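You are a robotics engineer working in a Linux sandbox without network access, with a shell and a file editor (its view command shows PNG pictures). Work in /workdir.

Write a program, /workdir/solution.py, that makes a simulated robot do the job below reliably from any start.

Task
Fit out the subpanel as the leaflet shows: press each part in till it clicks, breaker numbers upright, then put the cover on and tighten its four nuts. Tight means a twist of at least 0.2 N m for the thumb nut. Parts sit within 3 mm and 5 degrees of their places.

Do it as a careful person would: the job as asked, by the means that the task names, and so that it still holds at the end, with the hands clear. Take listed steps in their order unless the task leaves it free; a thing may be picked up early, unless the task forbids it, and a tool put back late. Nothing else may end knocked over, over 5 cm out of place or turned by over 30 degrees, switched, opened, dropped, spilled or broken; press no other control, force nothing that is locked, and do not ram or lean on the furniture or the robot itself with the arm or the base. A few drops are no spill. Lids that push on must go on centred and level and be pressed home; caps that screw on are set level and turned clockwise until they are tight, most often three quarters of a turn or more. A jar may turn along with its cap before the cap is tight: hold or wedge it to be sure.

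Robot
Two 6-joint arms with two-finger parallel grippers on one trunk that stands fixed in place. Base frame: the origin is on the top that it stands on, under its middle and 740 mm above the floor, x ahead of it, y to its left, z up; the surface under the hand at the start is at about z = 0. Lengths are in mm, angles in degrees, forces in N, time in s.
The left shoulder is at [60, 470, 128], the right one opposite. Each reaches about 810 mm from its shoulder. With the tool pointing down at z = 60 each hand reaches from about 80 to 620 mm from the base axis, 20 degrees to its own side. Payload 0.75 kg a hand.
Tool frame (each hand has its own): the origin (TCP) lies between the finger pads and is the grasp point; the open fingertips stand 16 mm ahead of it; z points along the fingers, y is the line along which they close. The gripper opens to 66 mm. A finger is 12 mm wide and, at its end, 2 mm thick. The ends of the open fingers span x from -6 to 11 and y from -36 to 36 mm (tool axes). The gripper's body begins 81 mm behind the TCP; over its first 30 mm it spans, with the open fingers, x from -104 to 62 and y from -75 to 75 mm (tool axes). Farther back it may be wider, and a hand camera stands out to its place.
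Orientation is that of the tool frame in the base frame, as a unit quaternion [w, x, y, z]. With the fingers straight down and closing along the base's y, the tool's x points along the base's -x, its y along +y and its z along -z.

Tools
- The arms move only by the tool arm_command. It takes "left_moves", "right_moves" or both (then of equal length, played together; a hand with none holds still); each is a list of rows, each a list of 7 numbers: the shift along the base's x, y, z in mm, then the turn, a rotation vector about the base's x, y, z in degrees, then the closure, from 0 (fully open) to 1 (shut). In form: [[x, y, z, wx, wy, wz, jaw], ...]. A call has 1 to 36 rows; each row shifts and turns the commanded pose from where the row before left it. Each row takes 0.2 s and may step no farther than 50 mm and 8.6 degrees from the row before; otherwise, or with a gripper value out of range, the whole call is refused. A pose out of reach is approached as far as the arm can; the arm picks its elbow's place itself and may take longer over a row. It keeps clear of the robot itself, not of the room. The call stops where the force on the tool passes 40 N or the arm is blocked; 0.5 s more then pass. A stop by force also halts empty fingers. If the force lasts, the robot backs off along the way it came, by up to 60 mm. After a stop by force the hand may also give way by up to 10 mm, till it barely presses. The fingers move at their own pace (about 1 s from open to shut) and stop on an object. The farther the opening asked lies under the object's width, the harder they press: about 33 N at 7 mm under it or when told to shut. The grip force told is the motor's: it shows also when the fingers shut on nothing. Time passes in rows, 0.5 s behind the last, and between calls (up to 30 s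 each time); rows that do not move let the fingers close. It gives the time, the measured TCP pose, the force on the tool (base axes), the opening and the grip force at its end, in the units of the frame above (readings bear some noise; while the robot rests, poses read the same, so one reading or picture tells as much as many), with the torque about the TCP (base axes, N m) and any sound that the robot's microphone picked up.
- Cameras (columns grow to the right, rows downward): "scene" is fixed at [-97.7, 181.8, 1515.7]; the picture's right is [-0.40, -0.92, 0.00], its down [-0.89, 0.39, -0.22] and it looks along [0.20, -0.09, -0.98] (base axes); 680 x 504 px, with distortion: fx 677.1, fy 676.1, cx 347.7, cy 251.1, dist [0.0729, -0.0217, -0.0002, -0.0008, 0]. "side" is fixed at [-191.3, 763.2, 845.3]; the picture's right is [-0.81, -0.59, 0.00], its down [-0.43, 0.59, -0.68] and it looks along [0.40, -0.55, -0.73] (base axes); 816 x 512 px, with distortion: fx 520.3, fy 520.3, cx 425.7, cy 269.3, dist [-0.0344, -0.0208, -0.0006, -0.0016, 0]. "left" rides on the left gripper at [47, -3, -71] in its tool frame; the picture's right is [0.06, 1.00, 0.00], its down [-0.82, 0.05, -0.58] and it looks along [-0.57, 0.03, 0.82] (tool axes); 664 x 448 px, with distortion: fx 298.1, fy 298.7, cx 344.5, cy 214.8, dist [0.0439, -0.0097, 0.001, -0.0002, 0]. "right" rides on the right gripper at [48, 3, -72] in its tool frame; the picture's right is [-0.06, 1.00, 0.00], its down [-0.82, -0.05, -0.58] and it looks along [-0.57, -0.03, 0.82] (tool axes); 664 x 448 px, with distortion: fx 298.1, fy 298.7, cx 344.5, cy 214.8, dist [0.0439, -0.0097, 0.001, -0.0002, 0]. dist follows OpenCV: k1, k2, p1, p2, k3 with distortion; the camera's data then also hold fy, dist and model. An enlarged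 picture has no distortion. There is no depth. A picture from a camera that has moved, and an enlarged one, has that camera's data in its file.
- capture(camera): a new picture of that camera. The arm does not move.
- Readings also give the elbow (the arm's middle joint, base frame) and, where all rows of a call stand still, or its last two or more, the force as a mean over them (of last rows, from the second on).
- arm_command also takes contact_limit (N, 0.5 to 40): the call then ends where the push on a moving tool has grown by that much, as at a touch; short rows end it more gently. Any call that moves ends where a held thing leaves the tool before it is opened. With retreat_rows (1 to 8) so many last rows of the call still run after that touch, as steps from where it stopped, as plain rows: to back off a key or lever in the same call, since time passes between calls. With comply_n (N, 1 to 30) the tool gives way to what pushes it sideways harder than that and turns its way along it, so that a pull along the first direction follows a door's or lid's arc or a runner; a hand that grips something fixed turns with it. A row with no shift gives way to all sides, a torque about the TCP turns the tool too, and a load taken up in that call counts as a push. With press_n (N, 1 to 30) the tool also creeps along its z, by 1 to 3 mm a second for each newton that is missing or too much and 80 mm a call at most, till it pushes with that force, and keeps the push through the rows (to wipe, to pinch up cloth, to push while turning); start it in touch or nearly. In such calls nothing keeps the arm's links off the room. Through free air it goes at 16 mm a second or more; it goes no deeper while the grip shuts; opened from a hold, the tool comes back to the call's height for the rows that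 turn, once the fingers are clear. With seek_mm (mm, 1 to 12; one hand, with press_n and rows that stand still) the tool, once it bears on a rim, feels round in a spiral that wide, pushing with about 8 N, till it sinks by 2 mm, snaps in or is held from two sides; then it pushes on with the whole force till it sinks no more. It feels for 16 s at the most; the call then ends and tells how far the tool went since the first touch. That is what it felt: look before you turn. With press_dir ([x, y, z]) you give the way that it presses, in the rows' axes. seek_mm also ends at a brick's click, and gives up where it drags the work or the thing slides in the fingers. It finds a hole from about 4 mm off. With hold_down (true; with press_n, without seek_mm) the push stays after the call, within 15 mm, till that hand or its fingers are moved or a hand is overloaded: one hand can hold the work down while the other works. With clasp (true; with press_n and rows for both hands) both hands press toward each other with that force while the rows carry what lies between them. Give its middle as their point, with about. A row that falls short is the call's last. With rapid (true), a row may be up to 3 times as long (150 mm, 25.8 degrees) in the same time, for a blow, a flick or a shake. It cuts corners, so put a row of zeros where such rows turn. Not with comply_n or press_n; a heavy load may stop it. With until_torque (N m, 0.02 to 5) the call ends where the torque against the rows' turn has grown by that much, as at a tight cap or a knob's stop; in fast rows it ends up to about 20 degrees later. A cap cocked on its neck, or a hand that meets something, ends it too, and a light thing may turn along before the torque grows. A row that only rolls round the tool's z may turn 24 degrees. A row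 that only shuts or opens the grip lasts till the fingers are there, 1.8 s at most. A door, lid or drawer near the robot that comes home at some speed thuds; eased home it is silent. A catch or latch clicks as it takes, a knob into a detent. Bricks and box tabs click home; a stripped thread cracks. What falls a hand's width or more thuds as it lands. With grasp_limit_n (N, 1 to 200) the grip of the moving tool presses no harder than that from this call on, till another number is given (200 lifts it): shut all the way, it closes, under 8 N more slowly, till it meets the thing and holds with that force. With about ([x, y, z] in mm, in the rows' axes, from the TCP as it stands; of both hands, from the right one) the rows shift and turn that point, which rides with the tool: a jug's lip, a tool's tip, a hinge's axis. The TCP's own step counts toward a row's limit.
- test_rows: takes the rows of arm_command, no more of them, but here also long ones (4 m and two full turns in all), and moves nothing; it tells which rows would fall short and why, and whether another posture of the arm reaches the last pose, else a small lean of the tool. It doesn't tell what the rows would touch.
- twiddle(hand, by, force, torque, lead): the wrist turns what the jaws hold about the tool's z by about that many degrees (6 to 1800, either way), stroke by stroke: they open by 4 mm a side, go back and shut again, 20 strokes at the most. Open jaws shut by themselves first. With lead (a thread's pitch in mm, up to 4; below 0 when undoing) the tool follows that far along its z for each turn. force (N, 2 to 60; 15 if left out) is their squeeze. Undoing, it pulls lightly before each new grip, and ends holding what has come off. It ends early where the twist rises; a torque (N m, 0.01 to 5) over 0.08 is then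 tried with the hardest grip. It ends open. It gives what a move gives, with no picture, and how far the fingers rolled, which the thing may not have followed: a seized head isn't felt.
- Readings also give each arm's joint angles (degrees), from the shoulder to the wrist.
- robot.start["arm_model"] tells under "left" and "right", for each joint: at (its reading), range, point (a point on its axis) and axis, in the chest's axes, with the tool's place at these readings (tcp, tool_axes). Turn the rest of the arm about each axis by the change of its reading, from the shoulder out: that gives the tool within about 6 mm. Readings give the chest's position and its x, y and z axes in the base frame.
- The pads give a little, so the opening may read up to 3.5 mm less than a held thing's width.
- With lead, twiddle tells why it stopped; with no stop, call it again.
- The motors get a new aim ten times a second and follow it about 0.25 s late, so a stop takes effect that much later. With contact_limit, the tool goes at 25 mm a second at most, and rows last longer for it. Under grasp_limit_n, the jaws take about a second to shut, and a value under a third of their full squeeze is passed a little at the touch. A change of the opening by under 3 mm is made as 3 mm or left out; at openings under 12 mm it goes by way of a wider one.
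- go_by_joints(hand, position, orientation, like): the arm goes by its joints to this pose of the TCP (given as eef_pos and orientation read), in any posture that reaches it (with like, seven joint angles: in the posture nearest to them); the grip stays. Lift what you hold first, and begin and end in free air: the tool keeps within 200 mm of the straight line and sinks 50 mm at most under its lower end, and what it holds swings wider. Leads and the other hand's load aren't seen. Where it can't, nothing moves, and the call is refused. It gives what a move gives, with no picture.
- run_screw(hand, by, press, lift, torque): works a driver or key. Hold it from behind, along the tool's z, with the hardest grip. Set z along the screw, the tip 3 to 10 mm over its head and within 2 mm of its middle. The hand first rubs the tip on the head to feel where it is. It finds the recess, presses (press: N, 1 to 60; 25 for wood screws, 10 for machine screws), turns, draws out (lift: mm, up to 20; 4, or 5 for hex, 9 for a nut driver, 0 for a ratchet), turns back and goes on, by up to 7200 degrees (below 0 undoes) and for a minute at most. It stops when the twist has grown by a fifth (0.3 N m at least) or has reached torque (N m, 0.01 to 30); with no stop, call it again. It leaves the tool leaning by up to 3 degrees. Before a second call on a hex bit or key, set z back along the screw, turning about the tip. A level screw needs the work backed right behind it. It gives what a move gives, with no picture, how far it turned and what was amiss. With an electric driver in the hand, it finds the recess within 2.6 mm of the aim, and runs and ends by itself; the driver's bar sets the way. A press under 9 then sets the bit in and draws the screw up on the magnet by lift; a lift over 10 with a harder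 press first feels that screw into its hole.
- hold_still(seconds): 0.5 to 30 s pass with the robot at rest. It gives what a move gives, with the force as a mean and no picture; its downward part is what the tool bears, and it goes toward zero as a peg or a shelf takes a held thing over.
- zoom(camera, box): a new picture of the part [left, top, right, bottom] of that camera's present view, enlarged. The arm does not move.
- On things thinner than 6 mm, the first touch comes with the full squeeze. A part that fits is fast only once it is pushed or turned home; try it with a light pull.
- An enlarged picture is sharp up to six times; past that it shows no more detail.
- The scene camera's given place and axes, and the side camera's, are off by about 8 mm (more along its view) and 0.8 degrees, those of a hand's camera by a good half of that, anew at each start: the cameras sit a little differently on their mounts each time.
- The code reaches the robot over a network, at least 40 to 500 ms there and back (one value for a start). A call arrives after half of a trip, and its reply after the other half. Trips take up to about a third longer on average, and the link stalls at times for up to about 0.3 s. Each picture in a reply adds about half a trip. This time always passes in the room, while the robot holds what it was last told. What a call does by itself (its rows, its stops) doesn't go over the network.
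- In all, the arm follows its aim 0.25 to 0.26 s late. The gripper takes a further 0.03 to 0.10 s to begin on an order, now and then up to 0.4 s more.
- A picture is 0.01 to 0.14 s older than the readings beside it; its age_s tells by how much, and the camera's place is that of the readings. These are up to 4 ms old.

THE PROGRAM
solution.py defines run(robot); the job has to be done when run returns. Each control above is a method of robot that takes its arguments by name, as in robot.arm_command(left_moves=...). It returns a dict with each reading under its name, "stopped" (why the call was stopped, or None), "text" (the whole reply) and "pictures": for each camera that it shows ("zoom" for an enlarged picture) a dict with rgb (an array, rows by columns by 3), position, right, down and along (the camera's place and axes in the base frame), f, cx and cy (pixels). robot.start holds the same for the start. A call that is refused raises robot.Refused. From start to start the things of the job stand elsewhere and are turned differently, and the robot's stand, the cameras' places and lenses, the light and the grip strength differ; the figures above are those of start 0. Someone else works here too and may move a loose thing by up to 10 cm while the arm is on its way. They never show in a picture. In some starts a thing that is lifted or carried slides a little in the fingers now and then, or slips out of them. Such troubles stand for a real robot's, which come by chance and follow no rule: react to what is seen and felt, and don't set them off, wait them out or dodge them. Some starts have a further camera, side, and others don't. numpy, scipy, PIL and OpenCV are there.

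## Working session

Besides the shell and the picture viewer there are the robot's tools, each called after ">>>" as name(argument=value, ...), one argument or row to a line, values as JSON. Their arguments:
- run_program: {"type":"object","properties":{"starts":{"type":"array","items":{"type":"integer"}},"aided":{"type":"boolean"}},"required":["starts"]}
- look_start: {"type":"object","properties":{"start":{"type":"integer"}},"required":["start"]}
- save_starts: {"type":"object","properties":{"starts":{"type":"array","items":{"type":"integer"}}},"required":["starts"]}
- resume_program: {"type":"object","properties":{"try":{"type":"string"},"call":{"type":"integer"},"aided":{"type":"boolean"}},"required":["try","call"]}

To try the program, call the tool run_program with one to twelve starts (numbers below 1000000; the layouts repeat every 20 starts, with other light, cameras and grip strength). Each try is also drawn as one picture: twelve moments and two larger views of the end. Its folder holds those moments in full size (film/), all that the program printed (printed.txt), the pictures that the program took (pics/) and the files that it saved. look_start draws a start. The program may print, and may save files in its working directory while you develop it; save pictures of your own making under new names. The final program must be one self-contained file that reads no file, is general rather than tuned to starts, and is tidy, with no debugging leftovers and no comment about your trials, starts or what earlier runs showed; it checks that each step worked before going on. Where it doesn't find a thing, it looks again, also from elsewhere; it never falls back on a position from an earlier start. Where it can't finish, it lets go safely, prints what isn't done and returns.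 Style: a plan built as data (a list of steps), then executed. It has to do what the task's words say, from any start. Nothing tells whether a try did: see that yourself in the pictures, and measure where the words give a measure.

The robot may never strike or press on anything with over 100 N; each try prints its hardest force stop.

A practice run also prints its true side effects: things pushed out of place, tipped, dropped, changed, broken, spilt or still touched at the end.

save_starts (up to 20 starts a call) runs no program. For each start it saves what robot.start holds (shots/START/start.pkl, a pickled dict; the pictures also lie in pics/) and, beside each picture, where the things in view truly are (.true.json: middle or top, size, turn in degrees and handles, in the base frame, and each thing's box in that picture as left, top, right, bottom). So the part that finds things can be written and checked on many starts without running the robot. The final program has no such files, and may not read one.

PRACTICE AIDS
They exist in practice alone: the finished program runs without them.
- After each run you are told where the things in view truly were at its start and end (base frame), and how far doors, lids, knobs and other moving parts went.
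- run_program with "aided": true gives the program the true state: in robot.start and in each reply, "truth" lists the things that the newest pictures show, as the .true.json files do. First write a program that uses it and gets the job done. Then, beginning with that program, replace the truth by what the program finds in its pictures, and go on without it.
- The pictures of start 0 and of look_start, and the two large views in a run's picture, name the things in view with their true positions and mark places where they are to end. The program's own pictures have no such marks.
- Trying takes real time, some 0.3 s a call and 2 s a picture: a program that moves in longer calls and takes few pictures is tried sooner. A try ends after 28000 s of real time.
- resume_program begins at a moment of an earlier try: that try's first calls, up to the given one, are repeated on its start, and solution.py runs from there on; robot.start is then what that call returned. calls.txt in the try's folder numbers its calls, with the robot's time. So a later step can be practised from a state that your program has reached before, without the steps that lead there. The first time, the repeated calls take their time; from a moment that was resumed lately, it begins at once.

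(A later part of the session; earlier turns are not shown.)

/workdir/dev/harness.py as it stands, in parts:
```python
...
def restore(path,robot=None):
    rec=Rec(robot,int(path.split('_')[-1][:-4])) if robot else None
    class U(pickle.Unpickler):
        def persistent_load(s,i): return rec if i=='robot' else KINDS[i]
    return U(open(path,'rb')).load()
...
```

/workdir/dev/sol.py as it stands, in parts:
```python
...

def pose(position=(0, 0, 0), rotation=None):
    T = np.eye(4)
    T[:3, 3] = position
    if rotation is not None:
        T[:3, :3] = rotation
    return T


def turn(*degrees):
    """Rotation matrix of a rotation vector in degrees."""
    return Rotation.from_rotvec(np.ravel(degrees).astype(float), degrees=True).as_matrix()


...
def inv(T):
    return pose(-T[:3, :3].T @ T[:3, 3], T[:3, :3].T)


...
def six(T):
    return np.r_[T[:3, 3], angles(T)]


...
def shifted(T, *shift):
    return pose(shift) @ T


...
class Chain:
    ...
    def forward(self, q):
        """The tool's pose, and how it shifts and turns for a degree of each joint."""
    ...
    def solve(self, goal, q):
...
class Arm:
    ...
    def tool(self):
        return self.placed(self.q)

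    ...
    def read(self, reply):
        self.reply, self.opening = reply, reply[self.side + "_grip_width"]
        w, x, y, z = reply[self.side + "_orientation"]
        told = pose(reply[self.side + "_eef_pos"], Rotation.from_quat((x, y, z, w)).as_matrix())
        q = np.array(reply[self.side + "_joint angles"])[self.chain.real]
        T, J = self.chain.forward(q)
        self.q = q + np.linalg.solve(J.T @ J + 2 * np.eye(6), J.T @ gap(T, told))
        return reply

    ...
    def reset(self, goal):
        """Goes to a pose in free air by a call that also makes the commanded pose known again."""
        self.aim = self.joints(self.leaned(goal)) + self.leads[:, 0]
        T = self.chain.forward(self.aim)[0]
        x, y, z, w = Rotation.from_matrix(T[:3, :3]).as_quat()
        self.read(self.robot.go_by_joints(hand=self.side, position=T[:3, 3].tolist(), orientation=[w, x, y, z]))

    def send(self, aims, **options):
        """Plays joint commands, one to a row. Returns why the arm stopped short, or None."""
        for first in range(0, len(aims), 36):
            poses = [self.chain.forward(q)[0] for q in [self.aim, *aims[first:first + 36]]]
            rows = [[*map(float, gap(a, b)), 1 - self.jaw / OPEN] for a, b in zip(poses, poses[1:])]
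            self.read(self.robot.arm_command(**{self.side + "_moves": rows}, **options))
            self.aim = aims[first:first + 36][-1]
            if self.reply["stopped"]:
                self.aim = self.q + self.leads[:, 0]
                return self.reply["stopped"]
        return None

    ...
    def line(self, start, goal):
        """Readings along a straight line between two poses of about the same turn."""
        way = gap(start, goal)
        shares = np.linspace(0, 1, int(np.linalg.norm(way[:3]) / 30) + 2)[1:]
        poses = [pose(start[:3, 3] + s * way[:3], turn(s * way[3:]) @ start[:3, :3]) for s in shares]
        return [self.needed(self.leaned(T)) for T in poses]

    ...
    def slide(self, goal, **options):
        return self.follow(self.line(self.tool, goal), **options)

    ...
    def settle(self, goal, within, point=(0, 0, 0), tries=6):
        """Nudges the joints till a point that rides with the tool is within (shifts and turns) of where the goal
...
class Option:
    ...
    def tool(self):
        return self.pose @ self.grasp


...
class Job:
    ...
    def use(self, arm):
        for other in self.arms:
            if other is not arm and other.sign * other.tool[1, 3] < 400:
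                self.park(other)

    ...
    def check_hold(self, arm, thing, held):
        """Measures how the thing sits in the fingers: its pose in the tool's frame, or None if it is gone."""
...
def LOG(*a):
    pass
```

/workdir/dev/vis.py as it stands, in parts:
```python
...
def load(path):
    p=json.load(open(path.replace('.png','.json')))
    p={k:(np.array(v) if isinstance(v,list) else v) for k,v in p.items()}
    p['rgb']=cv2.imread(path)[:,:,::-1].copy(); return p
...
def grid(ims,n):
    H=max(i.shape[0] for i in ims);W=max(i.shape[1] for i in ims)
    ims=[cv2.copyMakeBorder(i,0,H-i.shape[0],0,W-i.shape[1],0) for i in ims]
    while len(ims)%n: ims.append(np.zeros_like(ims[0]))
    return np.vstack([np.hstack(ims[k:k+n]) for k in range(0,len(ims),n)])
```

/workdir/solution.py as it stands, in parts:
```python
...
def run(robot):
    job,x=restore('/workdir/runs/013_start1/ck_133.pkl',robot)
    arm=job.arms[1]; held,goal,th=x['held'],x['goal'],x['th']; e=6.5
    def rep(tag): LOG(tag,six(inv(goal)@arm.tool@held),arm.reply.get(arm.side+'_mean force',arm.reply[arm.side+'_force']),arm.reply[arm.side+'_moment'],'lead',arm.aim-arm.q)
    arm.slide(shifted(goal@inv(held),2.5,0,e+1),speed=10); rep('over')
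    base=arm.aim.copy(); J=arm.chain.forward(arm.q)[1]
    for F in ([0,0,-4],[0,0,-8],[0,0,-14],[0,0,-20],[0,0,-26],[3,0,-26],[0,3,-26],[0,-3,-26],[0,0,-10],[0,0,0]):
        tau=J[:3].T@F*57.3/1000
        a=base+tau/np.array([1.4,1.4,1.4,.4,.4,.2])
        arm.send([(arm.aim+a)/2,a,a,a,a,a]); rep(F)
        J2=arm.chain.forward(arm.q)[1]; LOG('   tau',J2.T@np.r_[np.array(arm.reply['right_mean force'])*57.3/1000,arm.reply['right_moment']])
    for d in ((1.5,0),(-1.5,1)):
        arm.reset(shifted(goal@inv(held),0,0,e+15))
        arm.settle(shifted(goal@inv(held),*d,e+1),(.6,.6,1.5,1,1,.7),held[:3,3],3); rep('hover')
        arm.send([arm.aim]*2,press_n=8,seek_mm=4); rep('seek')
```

```bash
cd /workdir && cat > dev/t_stiff.py <<'E'
from harness import *
from sol import *
rows=[]
for d,ck in (('013_start1','012_start1/ck_49'),('014_start1','013_start1/ck_133')):
    job,_=restore(f'/workdir/runs/{ck}.pkl'); arm=job.arms[1]; side='right'
    f=open(f'/workdir/runs/{d}/replies.pkl','rb'); aim=arm.chain.forward(arm.aim)[0]; ok=True
    while True:
        try: n,k,args,r=pickle.load(f)
        except EOFError: break
        if k=='arm_command' and side+'_moves' in args:
            for row in args[side+'_moves']: aim=pose(aim[:3,3]+row[:3],turn(row[3:6])@aim[:3,:3])
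            if r['stopped'] or 'press_n' in args: ok=False
        elif k=='go_by_joints' and args['hand']==side:
            w,x,y,z=args['orientation']; aim=pose(args['position'],Rotation.from_quat((x,y,z,w)).as_matrix()); ok=True
        else: continue
        arm.read(r); q=arm.chain.solve(aim,arm.q); J=arm.chain.forward(arm.q)[1]
        F=np.array(r.get('right_mean force',r['right_force'])); M=np.array(r['right_moment'])
        tau=J.T@np.r_[F*57.3/1000,M]
        if ok: rows.append(np.r_[n,q-arm.q,tau,arm.q,F])
R=np.array(rows); print(len(R))
import matplotlib; matplotlib.use('Agg'); import matplotlib.pyplot as plt
fig,ax=plt.subplots(2,3,figsize=(13,7))
for j in range(6):
    a=ax.flat[j]; a.scatter(R[:,1+j],R[:,7+j],c=R[:,14],s=12); a.grid(); a.set_title(f'J{j+1} {np.polyfit(R[:,1+j],R[:,7+j],1).round(2)}')
plt.savefig('/workdir/dev/o.png',dpi=80)
E
cd dev && python t_stiff.py
```

```text
57Traceback (most recent call last):
  File "/workdir/dev/t_stiff.py", line 21, in <module>
    import matplotlib; matplotlib.use('Agg'); import matplotlib.pyplot as plt
    ^^^^^^^^^^^^^^^^^
ModuleNotFoundError: No module named 'matplotlib'
```

```bash
cd /workdir/dev && cat > plot.py <<'E'
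import numpy as np,cv2
def panel(series,title='',size=(420,300),lines=False):
    im=np.full((size[1],size[0],3),255,np.uint8); P=np.vstack([np.c_[s[0],s[1]] for s in series]); lo,hi=P.min(0),P.max(0); sp=np.maximum(hi-lo,1e-6); lo=lo-.06*sp; hi=hi+.06*sp
    def px(p): return np.c_[40+(p[:,0]-lo[0])/(hi[0]-lo[0])*(size[0]-45),size[1]-20-(p[:,1]-lo[1])/(hi[1]-lo[1])*(size[1]-40)].round().astype(int)
    for k in (0,1):
        st=10**np.floor(np.log10((hi[k]-lo[k])/4)); st*=[m for m in (1,2,5,10) if (hi[k]-lo[k])/(st*m)<9][0]
        for v in np.arange(np.ceil(lo[k]/st)*st,hi[k],st):
            a,b=lo.copy(),hi.copy(); a[k]=b[k]=v; a,b=px(np.array([a,b])); cv2.line(im,tuple(a),tuple(b),(160,160,160) if abs(v)<1e-9 else (225,225,225))
            cv2.putText(im,f'{v:.3g}' if abs(v)>1e-9 else '0',(a[0]-10,size[1]-5) if k==0 else (2,a[1]+3),0,.35,(0,0,0))
    for s,c in zip(series,[(200,0,0),(0,0,220),(0,150,0),(200,0,200),(0,150,200),(0,0,0)]*5):
        p=px(np.c_[s[0],s[1]])
        for q in p: cv2.circle(im,tuple(q),2,c,-1)
        if lines: cv2.polylines(im,[p],False,c)
    cv2.putText(im,title,(45,14),0,.45,(0,0,0)); return im
def sheet(ims,cols=3,path='/workdir/dev/o.png'):
    ims=ims+[ims[0]*0+255]*(-len(ims)%cols); cv2.imwrite(path,np.vstack([np.hstack(ims[i:i+cols]) for i in range(0,len(ims),cols)]))
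E
sed -i '/^import matplotlib/,$d' t_stiff.py && cat >> t_stiff.py <<'E'
from plot import *
sheet([panel([(R[:,1+j],R[:,7+j])],f'J{j+1} {np.polyfit(R[:,1+j],R[:,7+j],1).round(2)}') for j in range(6)])
E
python t_stiff.py
```

```text
57
```

View /workdir/dev/o.png

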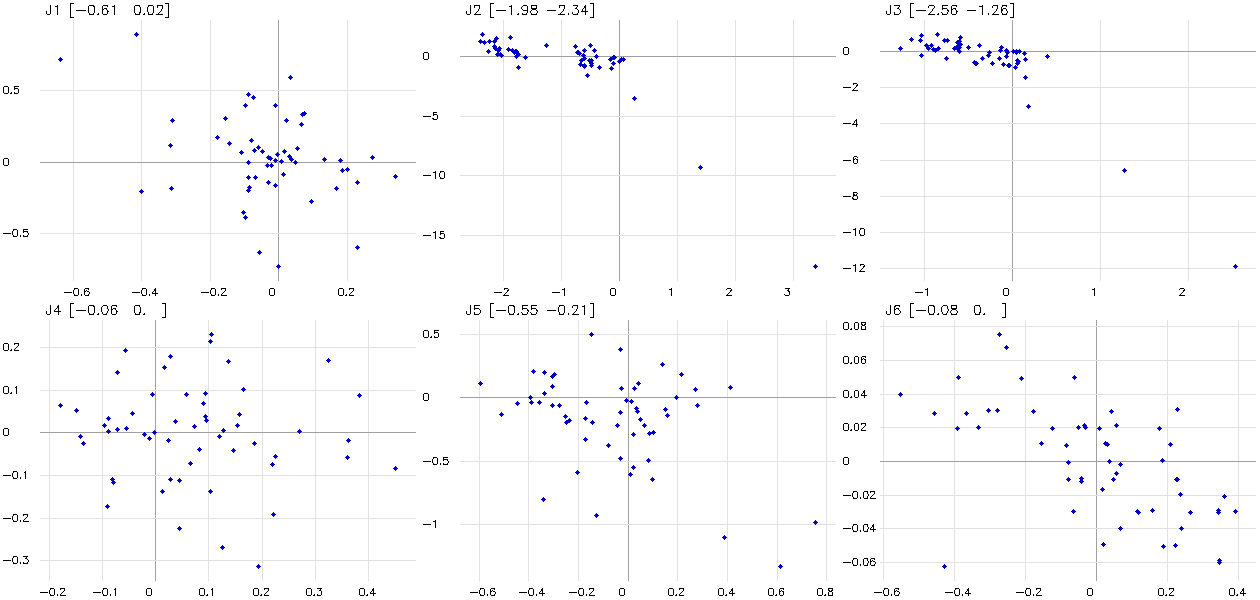

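```bash
cd /workdir && cat >> dev/harness.py <<'E'
def replay(job,d,upto):
    f=open(d+'/replies.pkl','rb'); aims={a.side:a.chain.forward(a.aim)[0] for a in job.arms}
    while True:
        try: n,k,args,r=pickle.load(f)
        except EOFError: break
        if n>upto: break
        for arm in job.arms:
            s=arm.side
            if k=='arm_command' and s+'_moves' in args:
                for row in args[s+'_moves']: aims[s]=sol.pose(aims[s][:3,3]+row[:3],sol.turn(row[3:6])@aims[s][:3,:3]); arm.jaw=66*(1-row[6])
                arm.read(r); arm.aim=arm.chain.solve(aims[s],arm.q)
    if REC[0]: REC[0].n=upto
E
cat > solution.py <<'E'
import sys; sys.path.insert(0,'/workdir/dev')
from harness import *
from sol import *
from harness import LOG
def run(robot):
    job,x=restore('/workdir/runs/013_start1/ck_133.pkl',robot); replay(job,'/workdir/runs/014_start1',137)
    arm=job.arms[1]; held,goal=x['held'],x['goal']
    def rep(tag):
        F=np.array(arm.reply.get('right_mean force',arm.reply['right_force'])); J=arm.chain.forward(arm.q)[1]
        LOG(tag,six(inv(goal)@arm.tool@held),'F',F,'tau',J.T@np.r_[F*57.3/1000,arm.reply['right_moment']],'lead',arm.aim-arm.q)
    base=arm.q+[0,-1.2,-.5,0,0,0]
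    def go(a): arm.send([(arm.aim+a)/2,a,a,a,a,a,a,a,a])
    go(base); rep('rest')
    J=arm.chain.forward(arm.q)[1]; LOG(arm.q,J)
    for j,d in ((0,3),(3,5),(4,3),(5,3)):
        for s in (.5,1,0,-.5,-1,0):
            go(base+np.eye(6)[j]*d*s); rep((j+1,d*s))
    K=np.array([.75,4.3,4.3,.18,.65,.18])
    for F in ([6,0,0],[-6,0,0],[0,6,0],[0,-6,0],[0,0,-10],[0,0,-20],[0,0,-30],[0,0,0],[0,0,5],[0,0,10],[0,0,0]):
        a=base+J[:3].T@F*.0573/K
        arm.send([*np.linspace(arm.aim,a,5)[1:],*[a]*6]); rep(F)
E
```

```text
(no output)
```

>>> resume_program(
  try="014_start1",
  call=137,
)

```text
start 1: the program ran to its end; ended at 297 s after 36 calls; force stops 0; side effects: subpanel main is still touched; picture: runs/015_start1/film.png
truly, at the start (base frame, mm): panel cover middle [262.0, 230.0, 13.0], turned -113.0 degrees; cable bushing middle [505.0, -328.0, 11.0], turned -85.0 degrees; cable bushing middle [508.0, -384.0, 11.0], turned -105.0 degrees; cable bushing middle [506.0, -480.0, 11.0], turned -95.0 degrees; neutral bar middle [254.0, -615.0, 13.0], turned -35.0 degrees; ground bar middle [346.0, -613.0, 13.0], turned -23.0 degrees; lug cover middle [554.0, -539.0, 12.0], turned -82.0 degrees; lug cover middle [554.0, -597.0, 12.0], turned -119.0 degrees; double breaker middle [360.0, -515.0, 35.0], turned -101.0 degrees; red breaker middle [231.0, -538.0, 35.0], turned -85.0 degrees; blue breaker middle [384.0, -428.0, 35.0], turned -97.0 degrees; yellow breaker middle [195.0, -364.0, 35.0], turned -80.0 degrees; red breaker middle [232.0, -465.0, 35.0], turned -81.0 degrees; red breaker middle [275.0, -416.0, 35.0], turned -91.0 degrees; blue breaker middle [346.0, -366.0, 35.0], turned -87.0 degrees; thumb nut middle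 [521.0, 18.0, 8.0], turned -65.0 degrees
truly, at the end (base frame, mm): panel cover middle [262.0, 230.0, 13.0], turned -113.0 degrees; cable bushing middle [505.0, -328.0, 11.0], turned -85.0 degrees; cable bushing middle [508.0, -384.0, 11.0], turned -105.0 degrees; cable bushing middle [258.0, -75.0, 16.0], turned -99.0 degrees; neutral bar middle [416.0, -64.0, 27.0], turned 90.0 degrees; ground bar middle [346.0, -613.0, 13.0], turned -23.0 degrees; lug cover middle [554.0, -539.0, 12.0], turned -82.0 degrees; lug cover middle [418.0, -128.0, 36.0], turned -94.0 degrees; double breaker middle [335.0, -71.0, 55.0], turned -90.0 degrees; red breaker middle [231.0, -538.0, 35.0], turned -85.0 degrees; blue breaker middle [384.0, -428.0, 35.0], turned -97.0 degrees; yellow breaker middle [195.0, -364.0, 35.0], turned -80.0 degrees; red breaker middle [232.0, -465.0, 35.0], turned -81.0 degrees; red breaker middle [275.0, -416.0, 35.0], turned -91.0 degrees; blue breaker middle [346.0, -366.0, 35.0], turned -87.0 degrees; thumb nut middle [521.0, 18.0, 8.0], turned -65.0 degrees
```

```bash
cd /workdir && grep -v '>>' runs/015*/log.txt
```

```text
#138 rest [-1.    0.1  -1.94 -0.59  0.52  0.18] F [-0.91 -0.18 -0.17] tau [ 0.22 -0.01  0.11 -0.11  0.01  0.1 ] lead [-0.   -1.15 -0.52  0.02 -0.04 -0.03]
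#138 [ 55.79  29.83  74.96  -0.12  75.77 -37.39] [[-7.06 -0.45 -2.71 -2.8  -1.96  0.  ]
 [ 4.8  -0.66 -3.99  1.9  -2.89 -0.  ]
 [ 0.   -8.54 -5.03 -0.01  0.03  0.  ]
 [ 0.   -0.83 -0.83  0.54 -0.83 -0.  ]
 [ 0.    0.56  0.56  0.8   0.56 -0.01]
 [ 1.    0.   -0.   -0.26 -0.   -1.  ]]
#139 (1, 1.5) [-0.9   0.13 -1.95 -0.63  0.44  0.25] F [ 3.36 -0.32 -0.32] tau [-1.58  0.35 -0.09 -0.19 -0.05  0.13] lead [ 1.45 -1.16 -0.51  0.12 -0.04 -0.03]
#140 (1, 3) [-0.41 -0.23 -2.   -1.01 -0.1   0.41] F [ 6.13 -2.08 -1.11] tau [-3.29  0.74  0.13 -0.79 -0.06  0.23] lead [ 2.67 -1.16 -0.51  0.79 -0.03 -0.32]
#141 (1, 0) [-0.5  -0.26 -2.   -0.96 -0.01  0.43] F [-0.49 -0.78 -3.35] tau [-0.09  1.29  0.83 -0.67 -0.21  0.08] lead [-0.29 -1.16 -0.52  0.69 -0.03 -0.23]
#142 (1, -1.5) [-0.85 -0.13 -1.96 -0.69  0.39  0.37] F [-3.91  0.1  -2.54] tau [ 1.6   0.8   0.78 -0.14 -0.12  0.02] lead [-1.57 -1.15 -0.53  0.2  -0.05  0.05]
#143 (1, -3) [-1.09 -0.03 -1.92 -0.51  0.6   0.31] F [-6.13  2.79 -0.89] tau [ 3.44  0.05  0.13  0.32 -0.21 -0.18] lead [-2.95 -1.11 -0.6  -0.09  0.    0.19]
#144 (1, 0) [-1.01  0.13 -1.85 -0.56  0.53  0.29] F [-0.09  0.51 -2.9 ] tau [ 0.2   1.34  0.67  0.3  -0.14 -0.02] lead [ 0.   -1.14 -0.52 -0.   -0.04  0.1 ]
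#145 (4, 2.5) [-1.69  0.71 -1.54 -0.01  1.32  0.  ] F [ 0.6  -3.17 -2.2 ] tau [-0.84  0.63  0.71 -1.53 -0.1  -0.28] lead [ 0.42 -1.14 -0.48  1.51 -0.09  0.48]
#146 (4, 5) [-2.54  1.87 -0.95  0.94  2.54 -0.95] F [ 3.04 -4.26 -0.04] tau [-1.9  -0.42 -0.03 -2.13 -0.18 -0.51] lead [ 1.09 -1.12 -0.47  2.43 -0.07  0.6 ]
#147 (4, 0) [-1.23  0.59 -1.28 -0.25  0.89 -0.04] F [ 1.11  2.05 -1.43] tau [ 0.02  0.83  0.01  0.37 -0.23  0.1 ] lead [ 0.21 -1.11 -0.47 -0.49 -0.07  0.1 ]
#148 (4, -2.5) [-0.03 -0.47 -1.23 -1.2  -0.45  0.7 ] F [-1.75  2.84 -1.46] tau [ 1.1   0.92  0.3   1.18 -0.01  0.38] lead [-0.49 -1.09 -0.48 -1.3  -0.09 -0.3 ]
#149 (4, -5) [ 1.19 -1.49 -1.1  -2.2  -1.79  1.45] F [-4.16  4.12 -2.35] tau [2.22 1.38 0.64 1.94 0.05 0.58] lead [-1.22 -1.12 -0.42 -2.08 -0.21 -0.71]
#150 (4, 0) [-0.12 -0.38 -1.21 -1.13 -0.33  0.95] F [-0.62 -1.46  0.16] tau [ 0.08 -0.38  0.01 -0.67 -0.06 -0.22] lead [-0.44 -1.11 -0.45  1.06 -0.12  0.05]
#151 (5, 1.5) [-0.38 -0.32 -1.2  -0.98 -0.12  0.84] F [ 4.3   7.02 -2.97] tau [ 0.3   0.7  -1.79 -0.56 -2.03 -0.1 ] lead [-0.33 -1.08 -0.49  0.81  1.39  0.11]
#152 (5, 3) [-0.61 -0.24 -1.07 -0.96  0.1   0.89] F [ 8.71 12.52 -9.93] tau [ 0.12  3.41 -2.1  -0.55 -3.83 -0.19] lead [-0.25 -1.17 -0.32  0.61  2.7   0.28]
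#153 (5, 0) [-0.6  -0.21 -1.07 -0.92  0.17  0.82] F [-0.2  -0.08 -1.33] tau [ 0.22  0.28  0.05 -0.59 -0.35 -0.15] lead [-0.21 -1.18 -0.31  0.52 -0.31  0.28]
#154 (5, -1.5) [-0.46 -0.09 -1.08 -0.81  0.13  0.8 ] F [-3.9  -6.57  5.29] tau [-0.03 -1.97  0.85 -0.3   1.81 -0.2 ] lead [-0.19 -1.11 -0.43  0.49 -1.65  0.29]
#155 (5, -3) [-0.42  0.05 -1.19 -0.59  0.1   0.71] F [ -7.91 -12.32   7.86] tau [-0.   -2.75  2.21 -0.16  3.37 -0.19] lead [-0.14 -0.96 -0.7   0.38 -2.83  0.28]
#156 (5, 0) [-0.51  0.06 -1.1  -0.59  0.11  0.71] F [-1.09 -1.33 -3.27] tau [ 0.27  1.23  0.97 -0.33 -0.11 -0.19] lead [-0.14 -0.94 -0.7   0.38  0.16  0.28]
#157 (6, 1.5) [-0.52  0.09 -1.08 -0.65  0.1   0.62] F [ 0.31 -1.04 -3.34] tau [ 0.28  1.34  0.83 -0.41 -0.19 -0.69] lead [-0.17 -0.99 -0.62  0.42  0.08  1.65]
#158 (6, 3) [-0.6   0.1  -1.08 -0.66  0.13 -0.38] F [ 0.86 -0.9  -3.28] tau [ 0.38  1.36  0.76 -0.45 -0.22 -0.98] lead [-0.16 -0.99 -0.62  0.39  0.08  2.17]
#159 (6, 0) [-0.51  0.05 -1.07 -0.69  0.13 -0.32] F [-0.91 -0.23 -3.31] tau [ 0.06  1.36  0.86 -0.28 -0.15  0.25] lead [-0.16 -1.01 -0.58  0.41  0.03 -0.78]
#160 (6, -1.5) [-0.71 -0.19 -1.06 -0.66  0.34  0.31] F [-1.11 -0.02 -2.5 ] tau [-0.19  1.01  0.66 -0.11 -0.11  0.64] lead [-0.06 -1.06 -0.51  0.22 -0.11 -1.51]
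#161 (6, -3) [-0.83  0.16 -1.05 -0.5   0.39  1.01] F [-0.87  0.73  1.18] tau [-0.34 -0.52 -0.31  0.11  0.04  0.89] lead [-0.03 -1.01 -0.59  0.09  0.01 -2.24]
#162 (6, 0) [-0.8   0.2  -1.06 -0.47  0.37  1.01] F [0.5  0.64 1.34] tau [ 0.06 -0.53 -0.45  0.06  0.   -0.09] lead [-0.03 -0.99 -0.62  0.09  0.06  0.76]
#163 [6, 0, 0] [ 0.51 -0.92 -0.89 -1.5  -1.09  1.08] F [-14.33   2.95   3.59] tau [ 6.2  -1.06  0.91  3.4   1.53  0.39] lead [-4.03 -0.99 -0.86 -3.42 -0.99 -0.39]
#164 [-6, 0, 0] [-1.74  1.85 -0.19  0.54  1.65 -0.4 ] F [13.5  -2.98 -1.  ] tau [-5.92 -0.21 -1.63 -3.54 -1.53 -0.38] lead [ 3.89 -0.96 -0.26  3.74  1.05  0.47]
#165 [0, 6, 0] [-2.13  3.42 -0.08  0.84  1.66 -0.81] F [  0.5  -11.43   5.72] tau [-3.51 -2.19  1.06 -1.81  2.01  0.17] lead [ 2.81 -1.02 -0.83  1.84 -1.25  0.07]
#166 [0, -6, 0] [ 0.83 -6.02  1.69 -1.98 -0.27  0.71] F [-5.16  6.33  2.17] tau [ 3.78 -1.32 -1.44  1.95 -0.64  0.02] lead [-2.41 -0.75 -0.08 -2.11  0.32 -0.09]
#167 [0, 0, -10] [ 0.46 -1.45  0.52 -0.79  0.27  0.01] F [ 0.02 -0.91  8.99] tau [-0.23 -4.25 -2.28 -0.48  0.28 -0.03] lead [ 0.06  0.19  0.3   0.38 -0.44 -0.22]
#168 [0, 0, -20] [-0.76  0.37 -1.36 -0.69  0.3   0.08] F [-0.94 -0.5  17.11] tau [ 0.23 -8.67 -5.02 -0.24 -0.12  0.01] lead [-0.13  1.12  0.94  0.31 -0.17 -0.32]
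#169 [0, 0, -30] [-0.81  0.51 -1.43 -0.64  0.34  0.05] F [ 0.32  0.24 30.12] tau [ -0.08 -14.66  -8.69  -0.28   0.08   0.02] lead [-0.11  2.26  1.6   0.27 -0.16 -0.31]
#170 [0, 0, 0] [-0.75  0.37 -1.34 -0.68  0.29  0.08] F [-0.99 -0.13 -4.39] tau [ 0.33  1.67  0.94 -0.38 -0.38  0.05] lead [-0.13 -1.14 -0.42  0.27 -0.09 -0.32]
#171 [0, 0, 5] [-0.78  0.28 -1.26 -0.76  0.32  0.09] F [-0.98 -0.1  -6.02] tau [ 0.34  2.7   1.63 -0.15 -0.16  0.04] lead [-0.14 -1.76 -0.65  0.28 -0.21 -0.32]
#172 [0, 0, 10] [-0.78  0.17 -1.26 -0.77  0.33  0.09] F [ -0.68  -0.08 -10.63] tau [ 0.2   5.1   3.07 -0.08 -0.05  0.05] lead [-0.13 -2.32 -1.    0.28 -0.2  -0.32]
#173 [0, 0, 0] [-0.78  0.27 -1.35 -0.76  0.32  0.09] F [-0.08  0.15 -1.71] tau [ 0.08  0.77  0.41 -0.05 -0.08 -0.01] lead [-0.14 -1.2  -0.32  0.29 -0.22 -0.32]
```

```bash
cd /workdir
cat >> dev/harness.py <<'E'
def auto_restore(robot):
    import glob
    t=robot.start['time_s']; c=[]
    for f in glob.glob('/workdir/runs/*/ck_*.pkl'):
        try:
            job,_=restore(f)
        except Exception: continue
        r=max((a.reply for a in job.arms),key=lambda r:r['time_s'])
        c.append((sum(np.abs(np.subtract(r[s+'_eef_pos'],robot.start[s+'_eef_pos'])).sum() for s in ('left','right'))+.02*abs(r['time_s']-t),f))
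    d,f=min(c); out=restore(f,robot); LOG('restored',f,d); return out
E
cat > solution.py <<'E'
import sys; sys.path.insert(0,'/workdir/dev')
from harness import *
from sol import *
from harness import LOG
K=np.array([1.4,4.3,4.3,.9,1.3,.42])
def run(robot):
    job,x=auto_restore(robot)
    arm=job.arms[1]; held,goal,th=x['held'],x['goal'],x['th']
    e={'bushing':9,'neutral bar':4,'lug cover':16,'double breaker':6.5}[th.kind.name]
    def at(): return six(inv(goal)@arm.tool@held)
    rnd=np.random.default_rng(1)
    offs=[(0,0),(1,0),(-1,0),(2,0),(-2,0),(3,0),(-3,0)]+([(0,1),(0,-1),(0,2),(0,-2),(0,3),(0,-3)] if e!=6.5 else [(.5,0),(-.5,0),(1.5,0),(-1.5,0)])
    for d in offs:
        G=shifted(goal@inv(held),*d,0)
        arm.slide(shifted(arm.tool,0,0,max(e+14-at()[2],1)),speed=10)
        arm.slide(shifted(G,0,0,e+4),speed=10)
        arm.settle(shifted(G,0,0,e+4),(.7,.7,2.5,1,1,.8),held[:3,3],3); a=at()
        arm.slide(shifted(G,0,0,e-2),speed=4); b=at()
        J=arm.chain.forward(arm.q)[1]; out=[]
        for F in (4,8):
            aim=arm.q+arm.leads[:,0]+arm.leads[:,1]*[0,1,0,0,0,0]+J[:3].T@[0,0,-F]*.0573/K
            aim[[0,3,5]]=arm.aim[[0,3,5]]
            arm.send([(arm.aim+aim)/2,aim,aim,aim]); out+=[at()[:3],np.round(arm.reply['right_mean force'],0)]
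            if at()[2]<e-3: break
        LOG('T',d,'hover',a[:3],'down',b,*out)
        arm.send([arm.q+arm.leads[:,0]])
    arm.slide(shifted(arm.tool,0,0,25),speed=10)
    job.check_hold(arm,th,held)
E
```

```text
(no output)
```

>>> resume_program(
  try="013_start1",
  call=107,
)

```text
start 1: the program ran to its end; ended at 284 s after 88 calls; force stops 0; side effects: subpanel hood is still touched; picture: runs/016_start1/film.png
truly, at the start (base frame, mm): panel cover middle [262.0, 230.0, 13.0], turned -113.0 degrees; cable bushing middle [505.0, -328.0, 11.0], turned -85.0 degrees; cable bushing middle [508.0, -384.0, 11.0], turned -105.0 degrees; cable bushing middle [506.0, -480.0, 11.0], turned -95.0 degrees; neutral bar middle [254.0, -615.0, 13.0], turned -35.0 degrees; ground bar middle [346.0, -613.0, 13.0], turned -23.0 degrees; lug cover middle [554.0, -539.0, 12.0], turned -82.0 degrees; lug cover middle [554.0, -597.0, 12.0], turned -119.0 degrees; double breaker middle [360.0, -515.0, 35.0], turned -101.0 degrees; red breaker middle [231.0, -538.0, 35.0], turned -85.0 degrees; blue breaker middle [384.0, -428.0, 35.0], turned -97.0 degrees; yellow breaker middle [195.0, -364.0, 35.0], turned -80.0 degrees; red breaker middle [232.0, -465.0, 35.0], turned -81.0 degrees; red breaker middle [275.0, -416.0, 35.0], turned -91.0 degrees; blue breaker middle [346.0, -366.0, 35.0], turned -87.0 degrees; thumb nut middle [521.0, 18.0, 8.0], turned -65.0 degrees
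truly, at the end (base frame, mm): panel cover middle [262.0, 230.0, 13.0], turned -113.0 degrees; cable bushing middle [505.0, -328.0, 11.0], turned -85.0 degrees; cable bushing middle [508.0, -384.0, 11.0], turned -105.0 degrees; cable bushing middle [258.0, -75.0, 16.0], turned -99.0 degrees; neutral bar middle [416.0, -64.0, 27.0], turned 90.0 degrees; ground bar middle [346.0, -613.0, 13.0], turned -23.0 degrees; lug cover middle [554.0, -539.0, 12.0], turned -82.0 degrees; lug cover middle [416.0, -129.0, 61.0], turned -91.0 degrees; double breaker middle [360.0, -515.0, 35.0], turned -101.0 degrees; red breaker middle [231.0, -538.0, 35.0], turned -85.0 degrees; blue breaker middle [384.0, -428.0, 35.0], turned -97.0 degrees; yellow breaker middle [195.0, -364.0, 35.0], turned -80.0 degrees; red breaker middle [232.0, -465.0, 35.0], turned -81.0 degrees; red breaker middle [275.0, -416.0, 35.0], turned -91.0 degrees; blue breaker middle [346.0, -366.0, 35.0], turned -87.0 degrees; thumb nut middle [521.0, 18.0, 8.0], turned -65.0 degrees
```

>>> resume_program(
  try="013_start1",
  call=133,
)

```text
start 1: the program ran to its end; ended at 297 s after 74 calls; force stops 0; side effects: subpanel main is still touched; picture: runs/017_start1/film.png
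truly, at the start (base frame, mm): panel cover middle [262.0, 230.0, 13.0], turned -113.0 degrees; cable bushing middle [505.0, -328.0, 11.0], turned -85.0 degrees; cable bushing middle [508.0, -384.0, 11.0], turned -105.0 degrees; cable bushing middle [506.0, -480.0, 11.0], turned -95.0 degrees; neutral bar middle [254.0, -615.0, 13.0], turned -35.0 degrees; ground bar middle [346.0, -613.0, 13.0], turned -23.0 degrees; lug cover middle [554.0, -539.0, 12.0], turned -82.0 degrees; lug cover middle [554.0, -597.0, 12.0], turned -119.0 degrees; double breaker middle [360.0, -515.0, 35.0], turned -101.0 degrees; red breaker middle [231.0, -538.0, 35.0], turned -85.0 degrees; blue breaker middle [384.0, -428.0, 35.0], turned -97.0 degrees; yellow breaker middle [195.0, -364.0, 35.0], turned -80.0 degrees; red breaker middle [232.0, -465.0, 35.0], turned -81.0 degrees; red breaker middle [275.0, -416.0, 35.0], turned -91.0 degrees; blue breaker middle [346.0, -366.0, 35.0], turned -87.0 degrees; thumb nut middle [521.0, 18.0, 8.0], turned -65.0 degrees
truly, at the end (base frame, mm): panel cover middle [262.0, 230.0, 13.0], turned -113.0 degrees; cable bushing middle [505.0, -328.0, 11.0], turned -85.0 degrees; cable bushing middle [508.0, -384.0, 11.0], turned -105.0 degrees; cable bushing middle [258.0, -75.0, 16.0], turned -99.0 degrees; neutral bar middle [416.0, -64.0, 27.0], turned 90.0 degrees; ground bar middle [346.0, -613.0, 13.0], turned -23.0 degrees; lug cover middle [554.0, -539.0, 12.0], turned -82.0 degrees; lug cover middle [418.0, -128.0, 36.0], turned -94.0 degrees; double breaker middle [334.0, -71.0, 85.0], turned -90.0 degrees; red breaker middle [231.0, -538.0, 35.0], turned -85.0 degrees; blue breaker middle [384.0, -428.0, 35.0], turned -97.0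 degrees; yellow breaker middle [195.0, -364.0, 35.0], turned -80.0 degrees; red breaker middle [232.0, -465.0, 35.0], turned -81.0 degrees; red breaker middle [275.0, -416.0, 35.0], turned -91.0 degrees; blue breaker middle [346.0, -366.0, 35.0], turned -87.0 degrees; thumb nut middle [521.0, 18.0, 8.0], turned -65.0 degrees
```

```bash
cd /workdir && grep -hv 'settle\|stops so far: 1, the hardest at 40 N.\]' runs/016*/log.txt runs/017*/log.txt
```

```text
#107 restored /workdir/runs/013_start1/ck_107.pkl 2.0
#113 T (0, 0) hover [ 0.19  0.21 21.01] down [-1.51  2.92 17.27  0.9   0.4  -0.15] [-0.92  2.24 15.68] [-0. -1.  6.] [-0.07 -0.02  8.14] [2. 2. 2.]
#119 T (1, 0) hover [-0.01  1.34 18.14] down [ 0.32  0.93 13.55 -0.13 -0.04  0.24] [ 0.16 -0.05  9.12] [-0.  1.  1.]
#124 T (-1, 0) hover [ 0.18 -1.41 18.67] down [-0.3  -0.37 13.26  0.08  0.06 -0.06] [ 0.14 -0.36 10.53] [1. 1. 1.]
#131 T (2, 0) hover [ 0.02  1.99 19.63] down [ 0.44  2.07 18.02  0.18  0.21 -0.04] [ 0.2   0.45 11.41] [ 0. -0.  2.]
#137 T (-2, 0) hover [-1.15 -2.37 18.64] down [ 0.01 -0.62 10.96  0.19  0.14 -0.22] [ 0.27 -0.33  6.97] [1. 1. 1.]
#143 T (3, 0) hover [ 0.62  2.74 20.71] down [ 0.54  2.37 16.34  0.19  0.22 -0.05] [ 0.23  1.63 10.78] [0. 1. 2.]
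#150 T (-3, 0) hover [-1.04 -2.96 19.31] down [-1.01 -2.9  19.23  0.07  0.13  0.14] [-1.01 -2.9  19.23] [-2. -1. 13.] [-1.31 -4.28 17.88] [-4. -2. 16.]
#158 T (0, 1) hover [ 0.58 -0.52 16.06] down [-0.34  0.23 14.46  0.    0.03 -0.18] [ 0.14 -0.25  9.39] [1. 0. 1.]
#166 T (0, -1) hover [ 1.82 -1.28 17.15] down [-0.07 -0.34 13.67  0.1   0.28  0.39] [ 0.14 -0.57  9.58] [1. 1. 2.]
#173 T (0, 2) hover [-2.02  0.04 21.31] down [-2.99 -0.52 17.59 -0.18  0.24 -0.12] [-2.2  -0.04 16.55] [-0. -1.  5.] [-0.94 -0.47 14.76] [-1. -2. 10.]
#180 T (0, -2) hover [ 1.75  0.22 20.71] down [-0.08 -0.13 13.34  0.31  0.18  0.25] [-0.03 -0.67  9.26] [1. 1. 1.]
#187 T (0, 3) hover [-2.58  0.51 17.97] down [-1.97  1.26 16.42  0.08 -0.27 -0.05] [-1.1   0.36 14.64] [-2. -2.  6.] [-0.44 -0.3   6.99] [3. 1. 2.]
#192 T (0, -3) hover [ 2.43 -0.89 20.62] down [ 0.68 -0.41 15.38  0.19  0.69 -0.05] [ 0.03  0.13 10.7 ] [1. 3. 2.]
#195 hold lug cover 0.81 [ 0.08  0.72 -0.79  2.05 -0.21  0.  ] [   1.77   -0.15   27.95 -126.19  126.26   -2.58] [0.09 0.18 0.36 0.54 0.68 0.01]
#133 restored /workdir/runs/013_start1/ck_133.pkl 3.4
#140 T (0, 0) hover [ 0.2   0.23 11.29] down [-1.5  -0.81  4.1  -0.24 -0.01  0.07] [-1.04 -1.18  3.48] [ 1. -1.  2.]
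#145 T (1, 0) hover [ 0.51  0.65 10.3 ] down [ 0.83 -0.35  4.43 -0.04  0.41 -0.2 ] [-0.02 -0.61  0.69] [-0.  0. -2.]
#153 T (-1, 0) hover [-2.06 -2.06 10.3 ] down [-1.2  -1.09  3.69 -0.15 -0.02  0.07] [-0.26 -0.87  2.29] [ 2. -1.  1.]
#161 T (2, 0) hover [ 1.87 -0.87 12.07] down [ 1.05 -0.64  3.8   0.2  -0.14  0.33] [ 0.18 -0.57  0.1 ] [ 0. -0. -1.]
#166 T (-2, 0) hover [-2.04  0.13 10.09] down [-1.72 -0.01  4.49 -0.04 -0.09  0.3 ] [-0.68 -0.39  3.17] [ 1. -1.  1.]
#171 T (3, 0) hover [ 2.56  0.23 10.58] down [1.61 0.03 5.14 0.04 0.36 0.26] [ 0.54 -0.41  0.49] [-1. -0. -2.]
#179 T (-3, 0) hover [-2.55 -0.27 10.58] down [-3.51  0.43  5.1   0.04 -0.1   0.13] [-3.57  0.52  5.  ] [-0. -1.  5.] [-3.46  0.99  4.7 ] [1. 1. 8.]
#187 T (0.5, 0) hover [-0.82 -1.54  9.32] down [-0.13 -0.26  3.52 -0.12  0.2   0.08] [0.44 0.1  0.82] [ 0.  0. -2.]
#194 T (-0.5, 0) hover [-1.03 -0.07 12.69] down [ 0.08 -0.32  3.92  0.03  0.01 -0.  ] [ 0.25 -0.15  0.32] [ 1.  1. -1.]
#199 T (1.5, 0) hover [ 1.71  0.55 10.29] down [ 1.48  0.28  4.    0.03  0.   -0.27] [ 0.63 -0.39  0.35] [-1.  0. -2.]
#204 T (-1.5, 0) hover [-1.03 -0.52 10.49] down [-1.03  0.43  5.17  0.16 -0.25  0.07] [-0.81  0.23  3.09] [ 1. -1.  1.]
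#207 hold double breaker 0.68 [-0.74  0.37  0.61  0.06  0.89  0.13] [   2.39   -0.26   63.99  126.95 -127.12   -1.35] [0.08 0.08 0.15 0.15 0.26 0.12]
```

```bash
cd /workdir
cd dev && cat > t_lead.py <<'E'
from harness import *
from sol import *
from plot import *
def moves(d,ck=None,ref='/workdir/runs/012_start1/ck_49.pkl'):
    job,_=restore(ck or ref); f=open(d+'/replies.pkl','rb'); out=[]
    aims={a.side:(a.chain.forward(a.aim)[0] if ck else None) for a in job.arms}
    while True:
        try: n,k,args,r=pickle.load(f)
        except EOFError: break
        for arm in job.arms:
            s=arm.side; q0=arm.q
            if k=='arm_command' and s+'_moves' in args:
                if aims[s] is None: arm.read(r); continue
                a0=arm.chain.solve(aims[s],arm.q)
                for row in args[s+'_moves']: aims[s]=pose(aims[s][:3,3]+row[:3],turn(row[3:6])@aims[s][:3,:3])
                arm.read(r)
                if r['stopped'] or 'press_n' in args: aims[s]=None; continue
                a=arm.chain.solve(aims[s],arm.q); row=args[s+'_moves'][-1]
                prev=arm.chain.solve(pose(aims[s][:3,3]-row[:3],turn(row[3:6]).T@aims[s][:3,:3]),a)
                J=arm.chain.forward(arm.q)[1]; F=r.get(s+'_mean force',r[s+'_force'])
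                if abs(F[2])<4.5: out.append(np.r_[s=='left',arm.q-q0,a-arm.q,a-prev,J[2,1:3]*-57.3,arm.q])
            elif k=='go_by_joints' and args['hand']==s:
                w,x,y,z=args['orientation']; aims[s]=pose(args['position'],Rotation.from_quat((x,y,z,w)).as_matrix()); arm.read(r)
    return np.array(out)
if __name__=='__main__':
    R=np.vstack([moves('/workdir/runs/012_start1'),moves('/workdir/runs/013_start1','/workdir/runs/012_start1/ck_49.pkl'),moves('/workdir/runs/016_start1','/workdir/runs/013_start1/ck_107.pkl'),moves('/workdir/runs/017_start1','/workdir/runs/013_start1/ck_133.pkl')])
    R=R[R[:,0]==0]; ims=[]
    for j in range(6):
        x=R[:,19] if j!=2 else R[:,20]
        S=[(x[m],R[m,7+j]) for m in ((R[:,1+j]>.1)&(R[:,13+j]>0),(R[:,1+j]<-.1)&(R[:,13+j]<0),(abs(R[:,1+j])<.1)&(abs(R[:,13+j])>.002)) if m.any()]
        ims.append(panel(S,f'J{j+1} lead vs reach'))
    for j in range(6):
        m=abs(R[:,1+j])<6; ims.append(panel([(R[m,1+j],R[m,7+j])],f'J{j+1} lead vs moved'))
    sheet(ims)
E
python t_lead.py
```

```text
(no output)
```

View /workdir/dev/o.png

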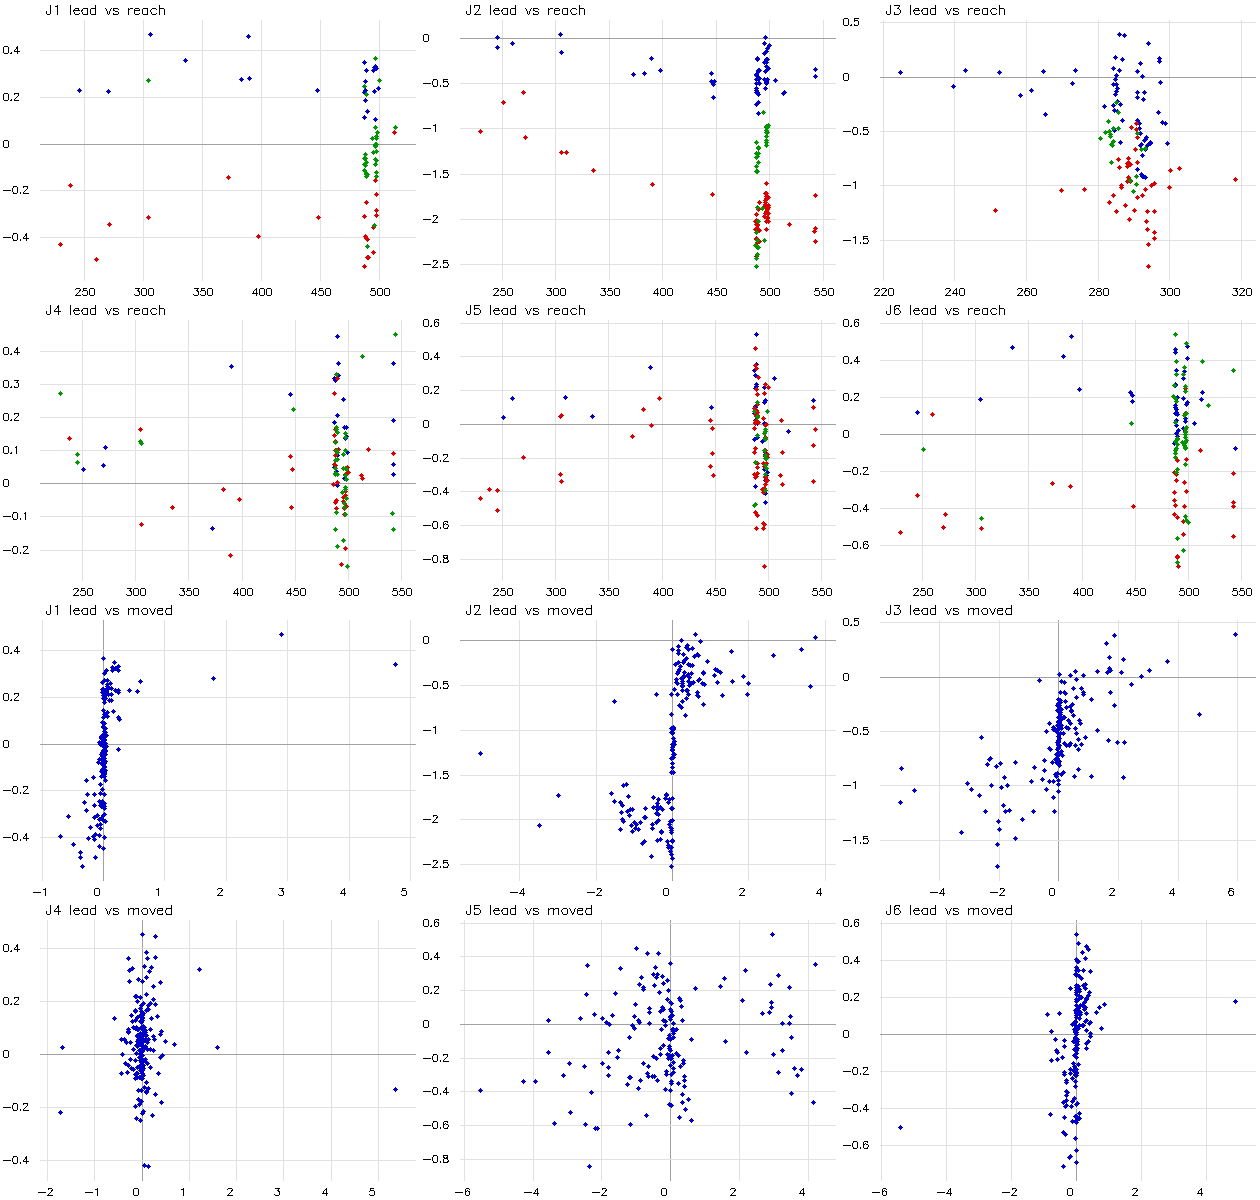

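```bash
cd /workdir/dev && cat > t_lead2.py <<'E'
from t_lead import *
R=np.vstack([moves('/workdir/runs/013_start1','/workdir/runs/012_start1/ck_49.pkl'),moves('/workdir/runs/016_start1','/workdir/runs/013_start1/ck_107.pkl'),moves('/workdir/runs/017_start1','/workdir/runs/013_start1/ck_133.pkl')])
R=R[R[:,0]==0]; dq=R[:,1:7]; L=R[:,7:13]; last=R[:,13:19]
for j in range(6):
    m=abs(dq[:,j])>.15
    X=np.c_[np.ones(len(R)),np.sign(last[:,j])][m]; c=np.linalg.lstsq(X,L[m,j],rcond=None)[0]; r0=L[m,j]-X@c
    X=np.c_[np.ones(len(R)),np.sign(last[:,j]),np.delete(L,j,1),np.clip(last,-.5,.5)][m]; c2=np.linalg.lstsq(X,L[m,j],rcond=None)[0]
    print(j+1,m.sum(),c,r0.std().round(2),'|',c2,(L[m,j]-X@c2).std().round(2))
n=np.arange(len(R))
sheet([panel([(n,L[:,j]),(n,np.clip(dq[:,j],-1,1))],f'J{j+1}',(1260,200),True) for j in (1,2,3,4)],1)
E
python t_lead2.py
```

```text
1 34 [0.01 0.22] 0.18 | [ 0.09  0.09 -0.01  0.36 -0.21  0.38  0.2   2.2   0.03 -0.44  0.68 -0.62  0.69] 0.09
2 135 [-1.01  0.71] 0.46 | [-0.5   0.55  0.07  0.7  -0.74  0.99 -0.26 -1.78  0.6  -1.12 -0.85 -0.22 -0.35] 0.37
3 117 [-0.59  0.34] 0.34 | [-0.5   0.15  0.37  0.14 -0.01 -0.85 -0.17 -0.7  -0.02  0.21  0.26 -0.2   0.91] 0.19
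4 51 [0.09 0.05] 0.14 | [ 0.06 -0.01  0.07 -0.04  0.07  0.21 -0.31 -0.93  0.2  -0.17  0.17 -0.09  0.31] 0.12
5 143 [-0.05  0.1 ] 0.26 | [-0.19 -0.02  0.18  0.19 -0.56  0.14 -0.04  0.04 -0.18  0.41  0.38  0.23  0.38] 0.17
6 75 [-0.06  0.2 ] 0.2 | [-0.    0.09  0.46  0.02 -0.08 -0.39 -0.02  0.35 -0.08 -0.06  0.05 -0.    0.52] 0.15
```

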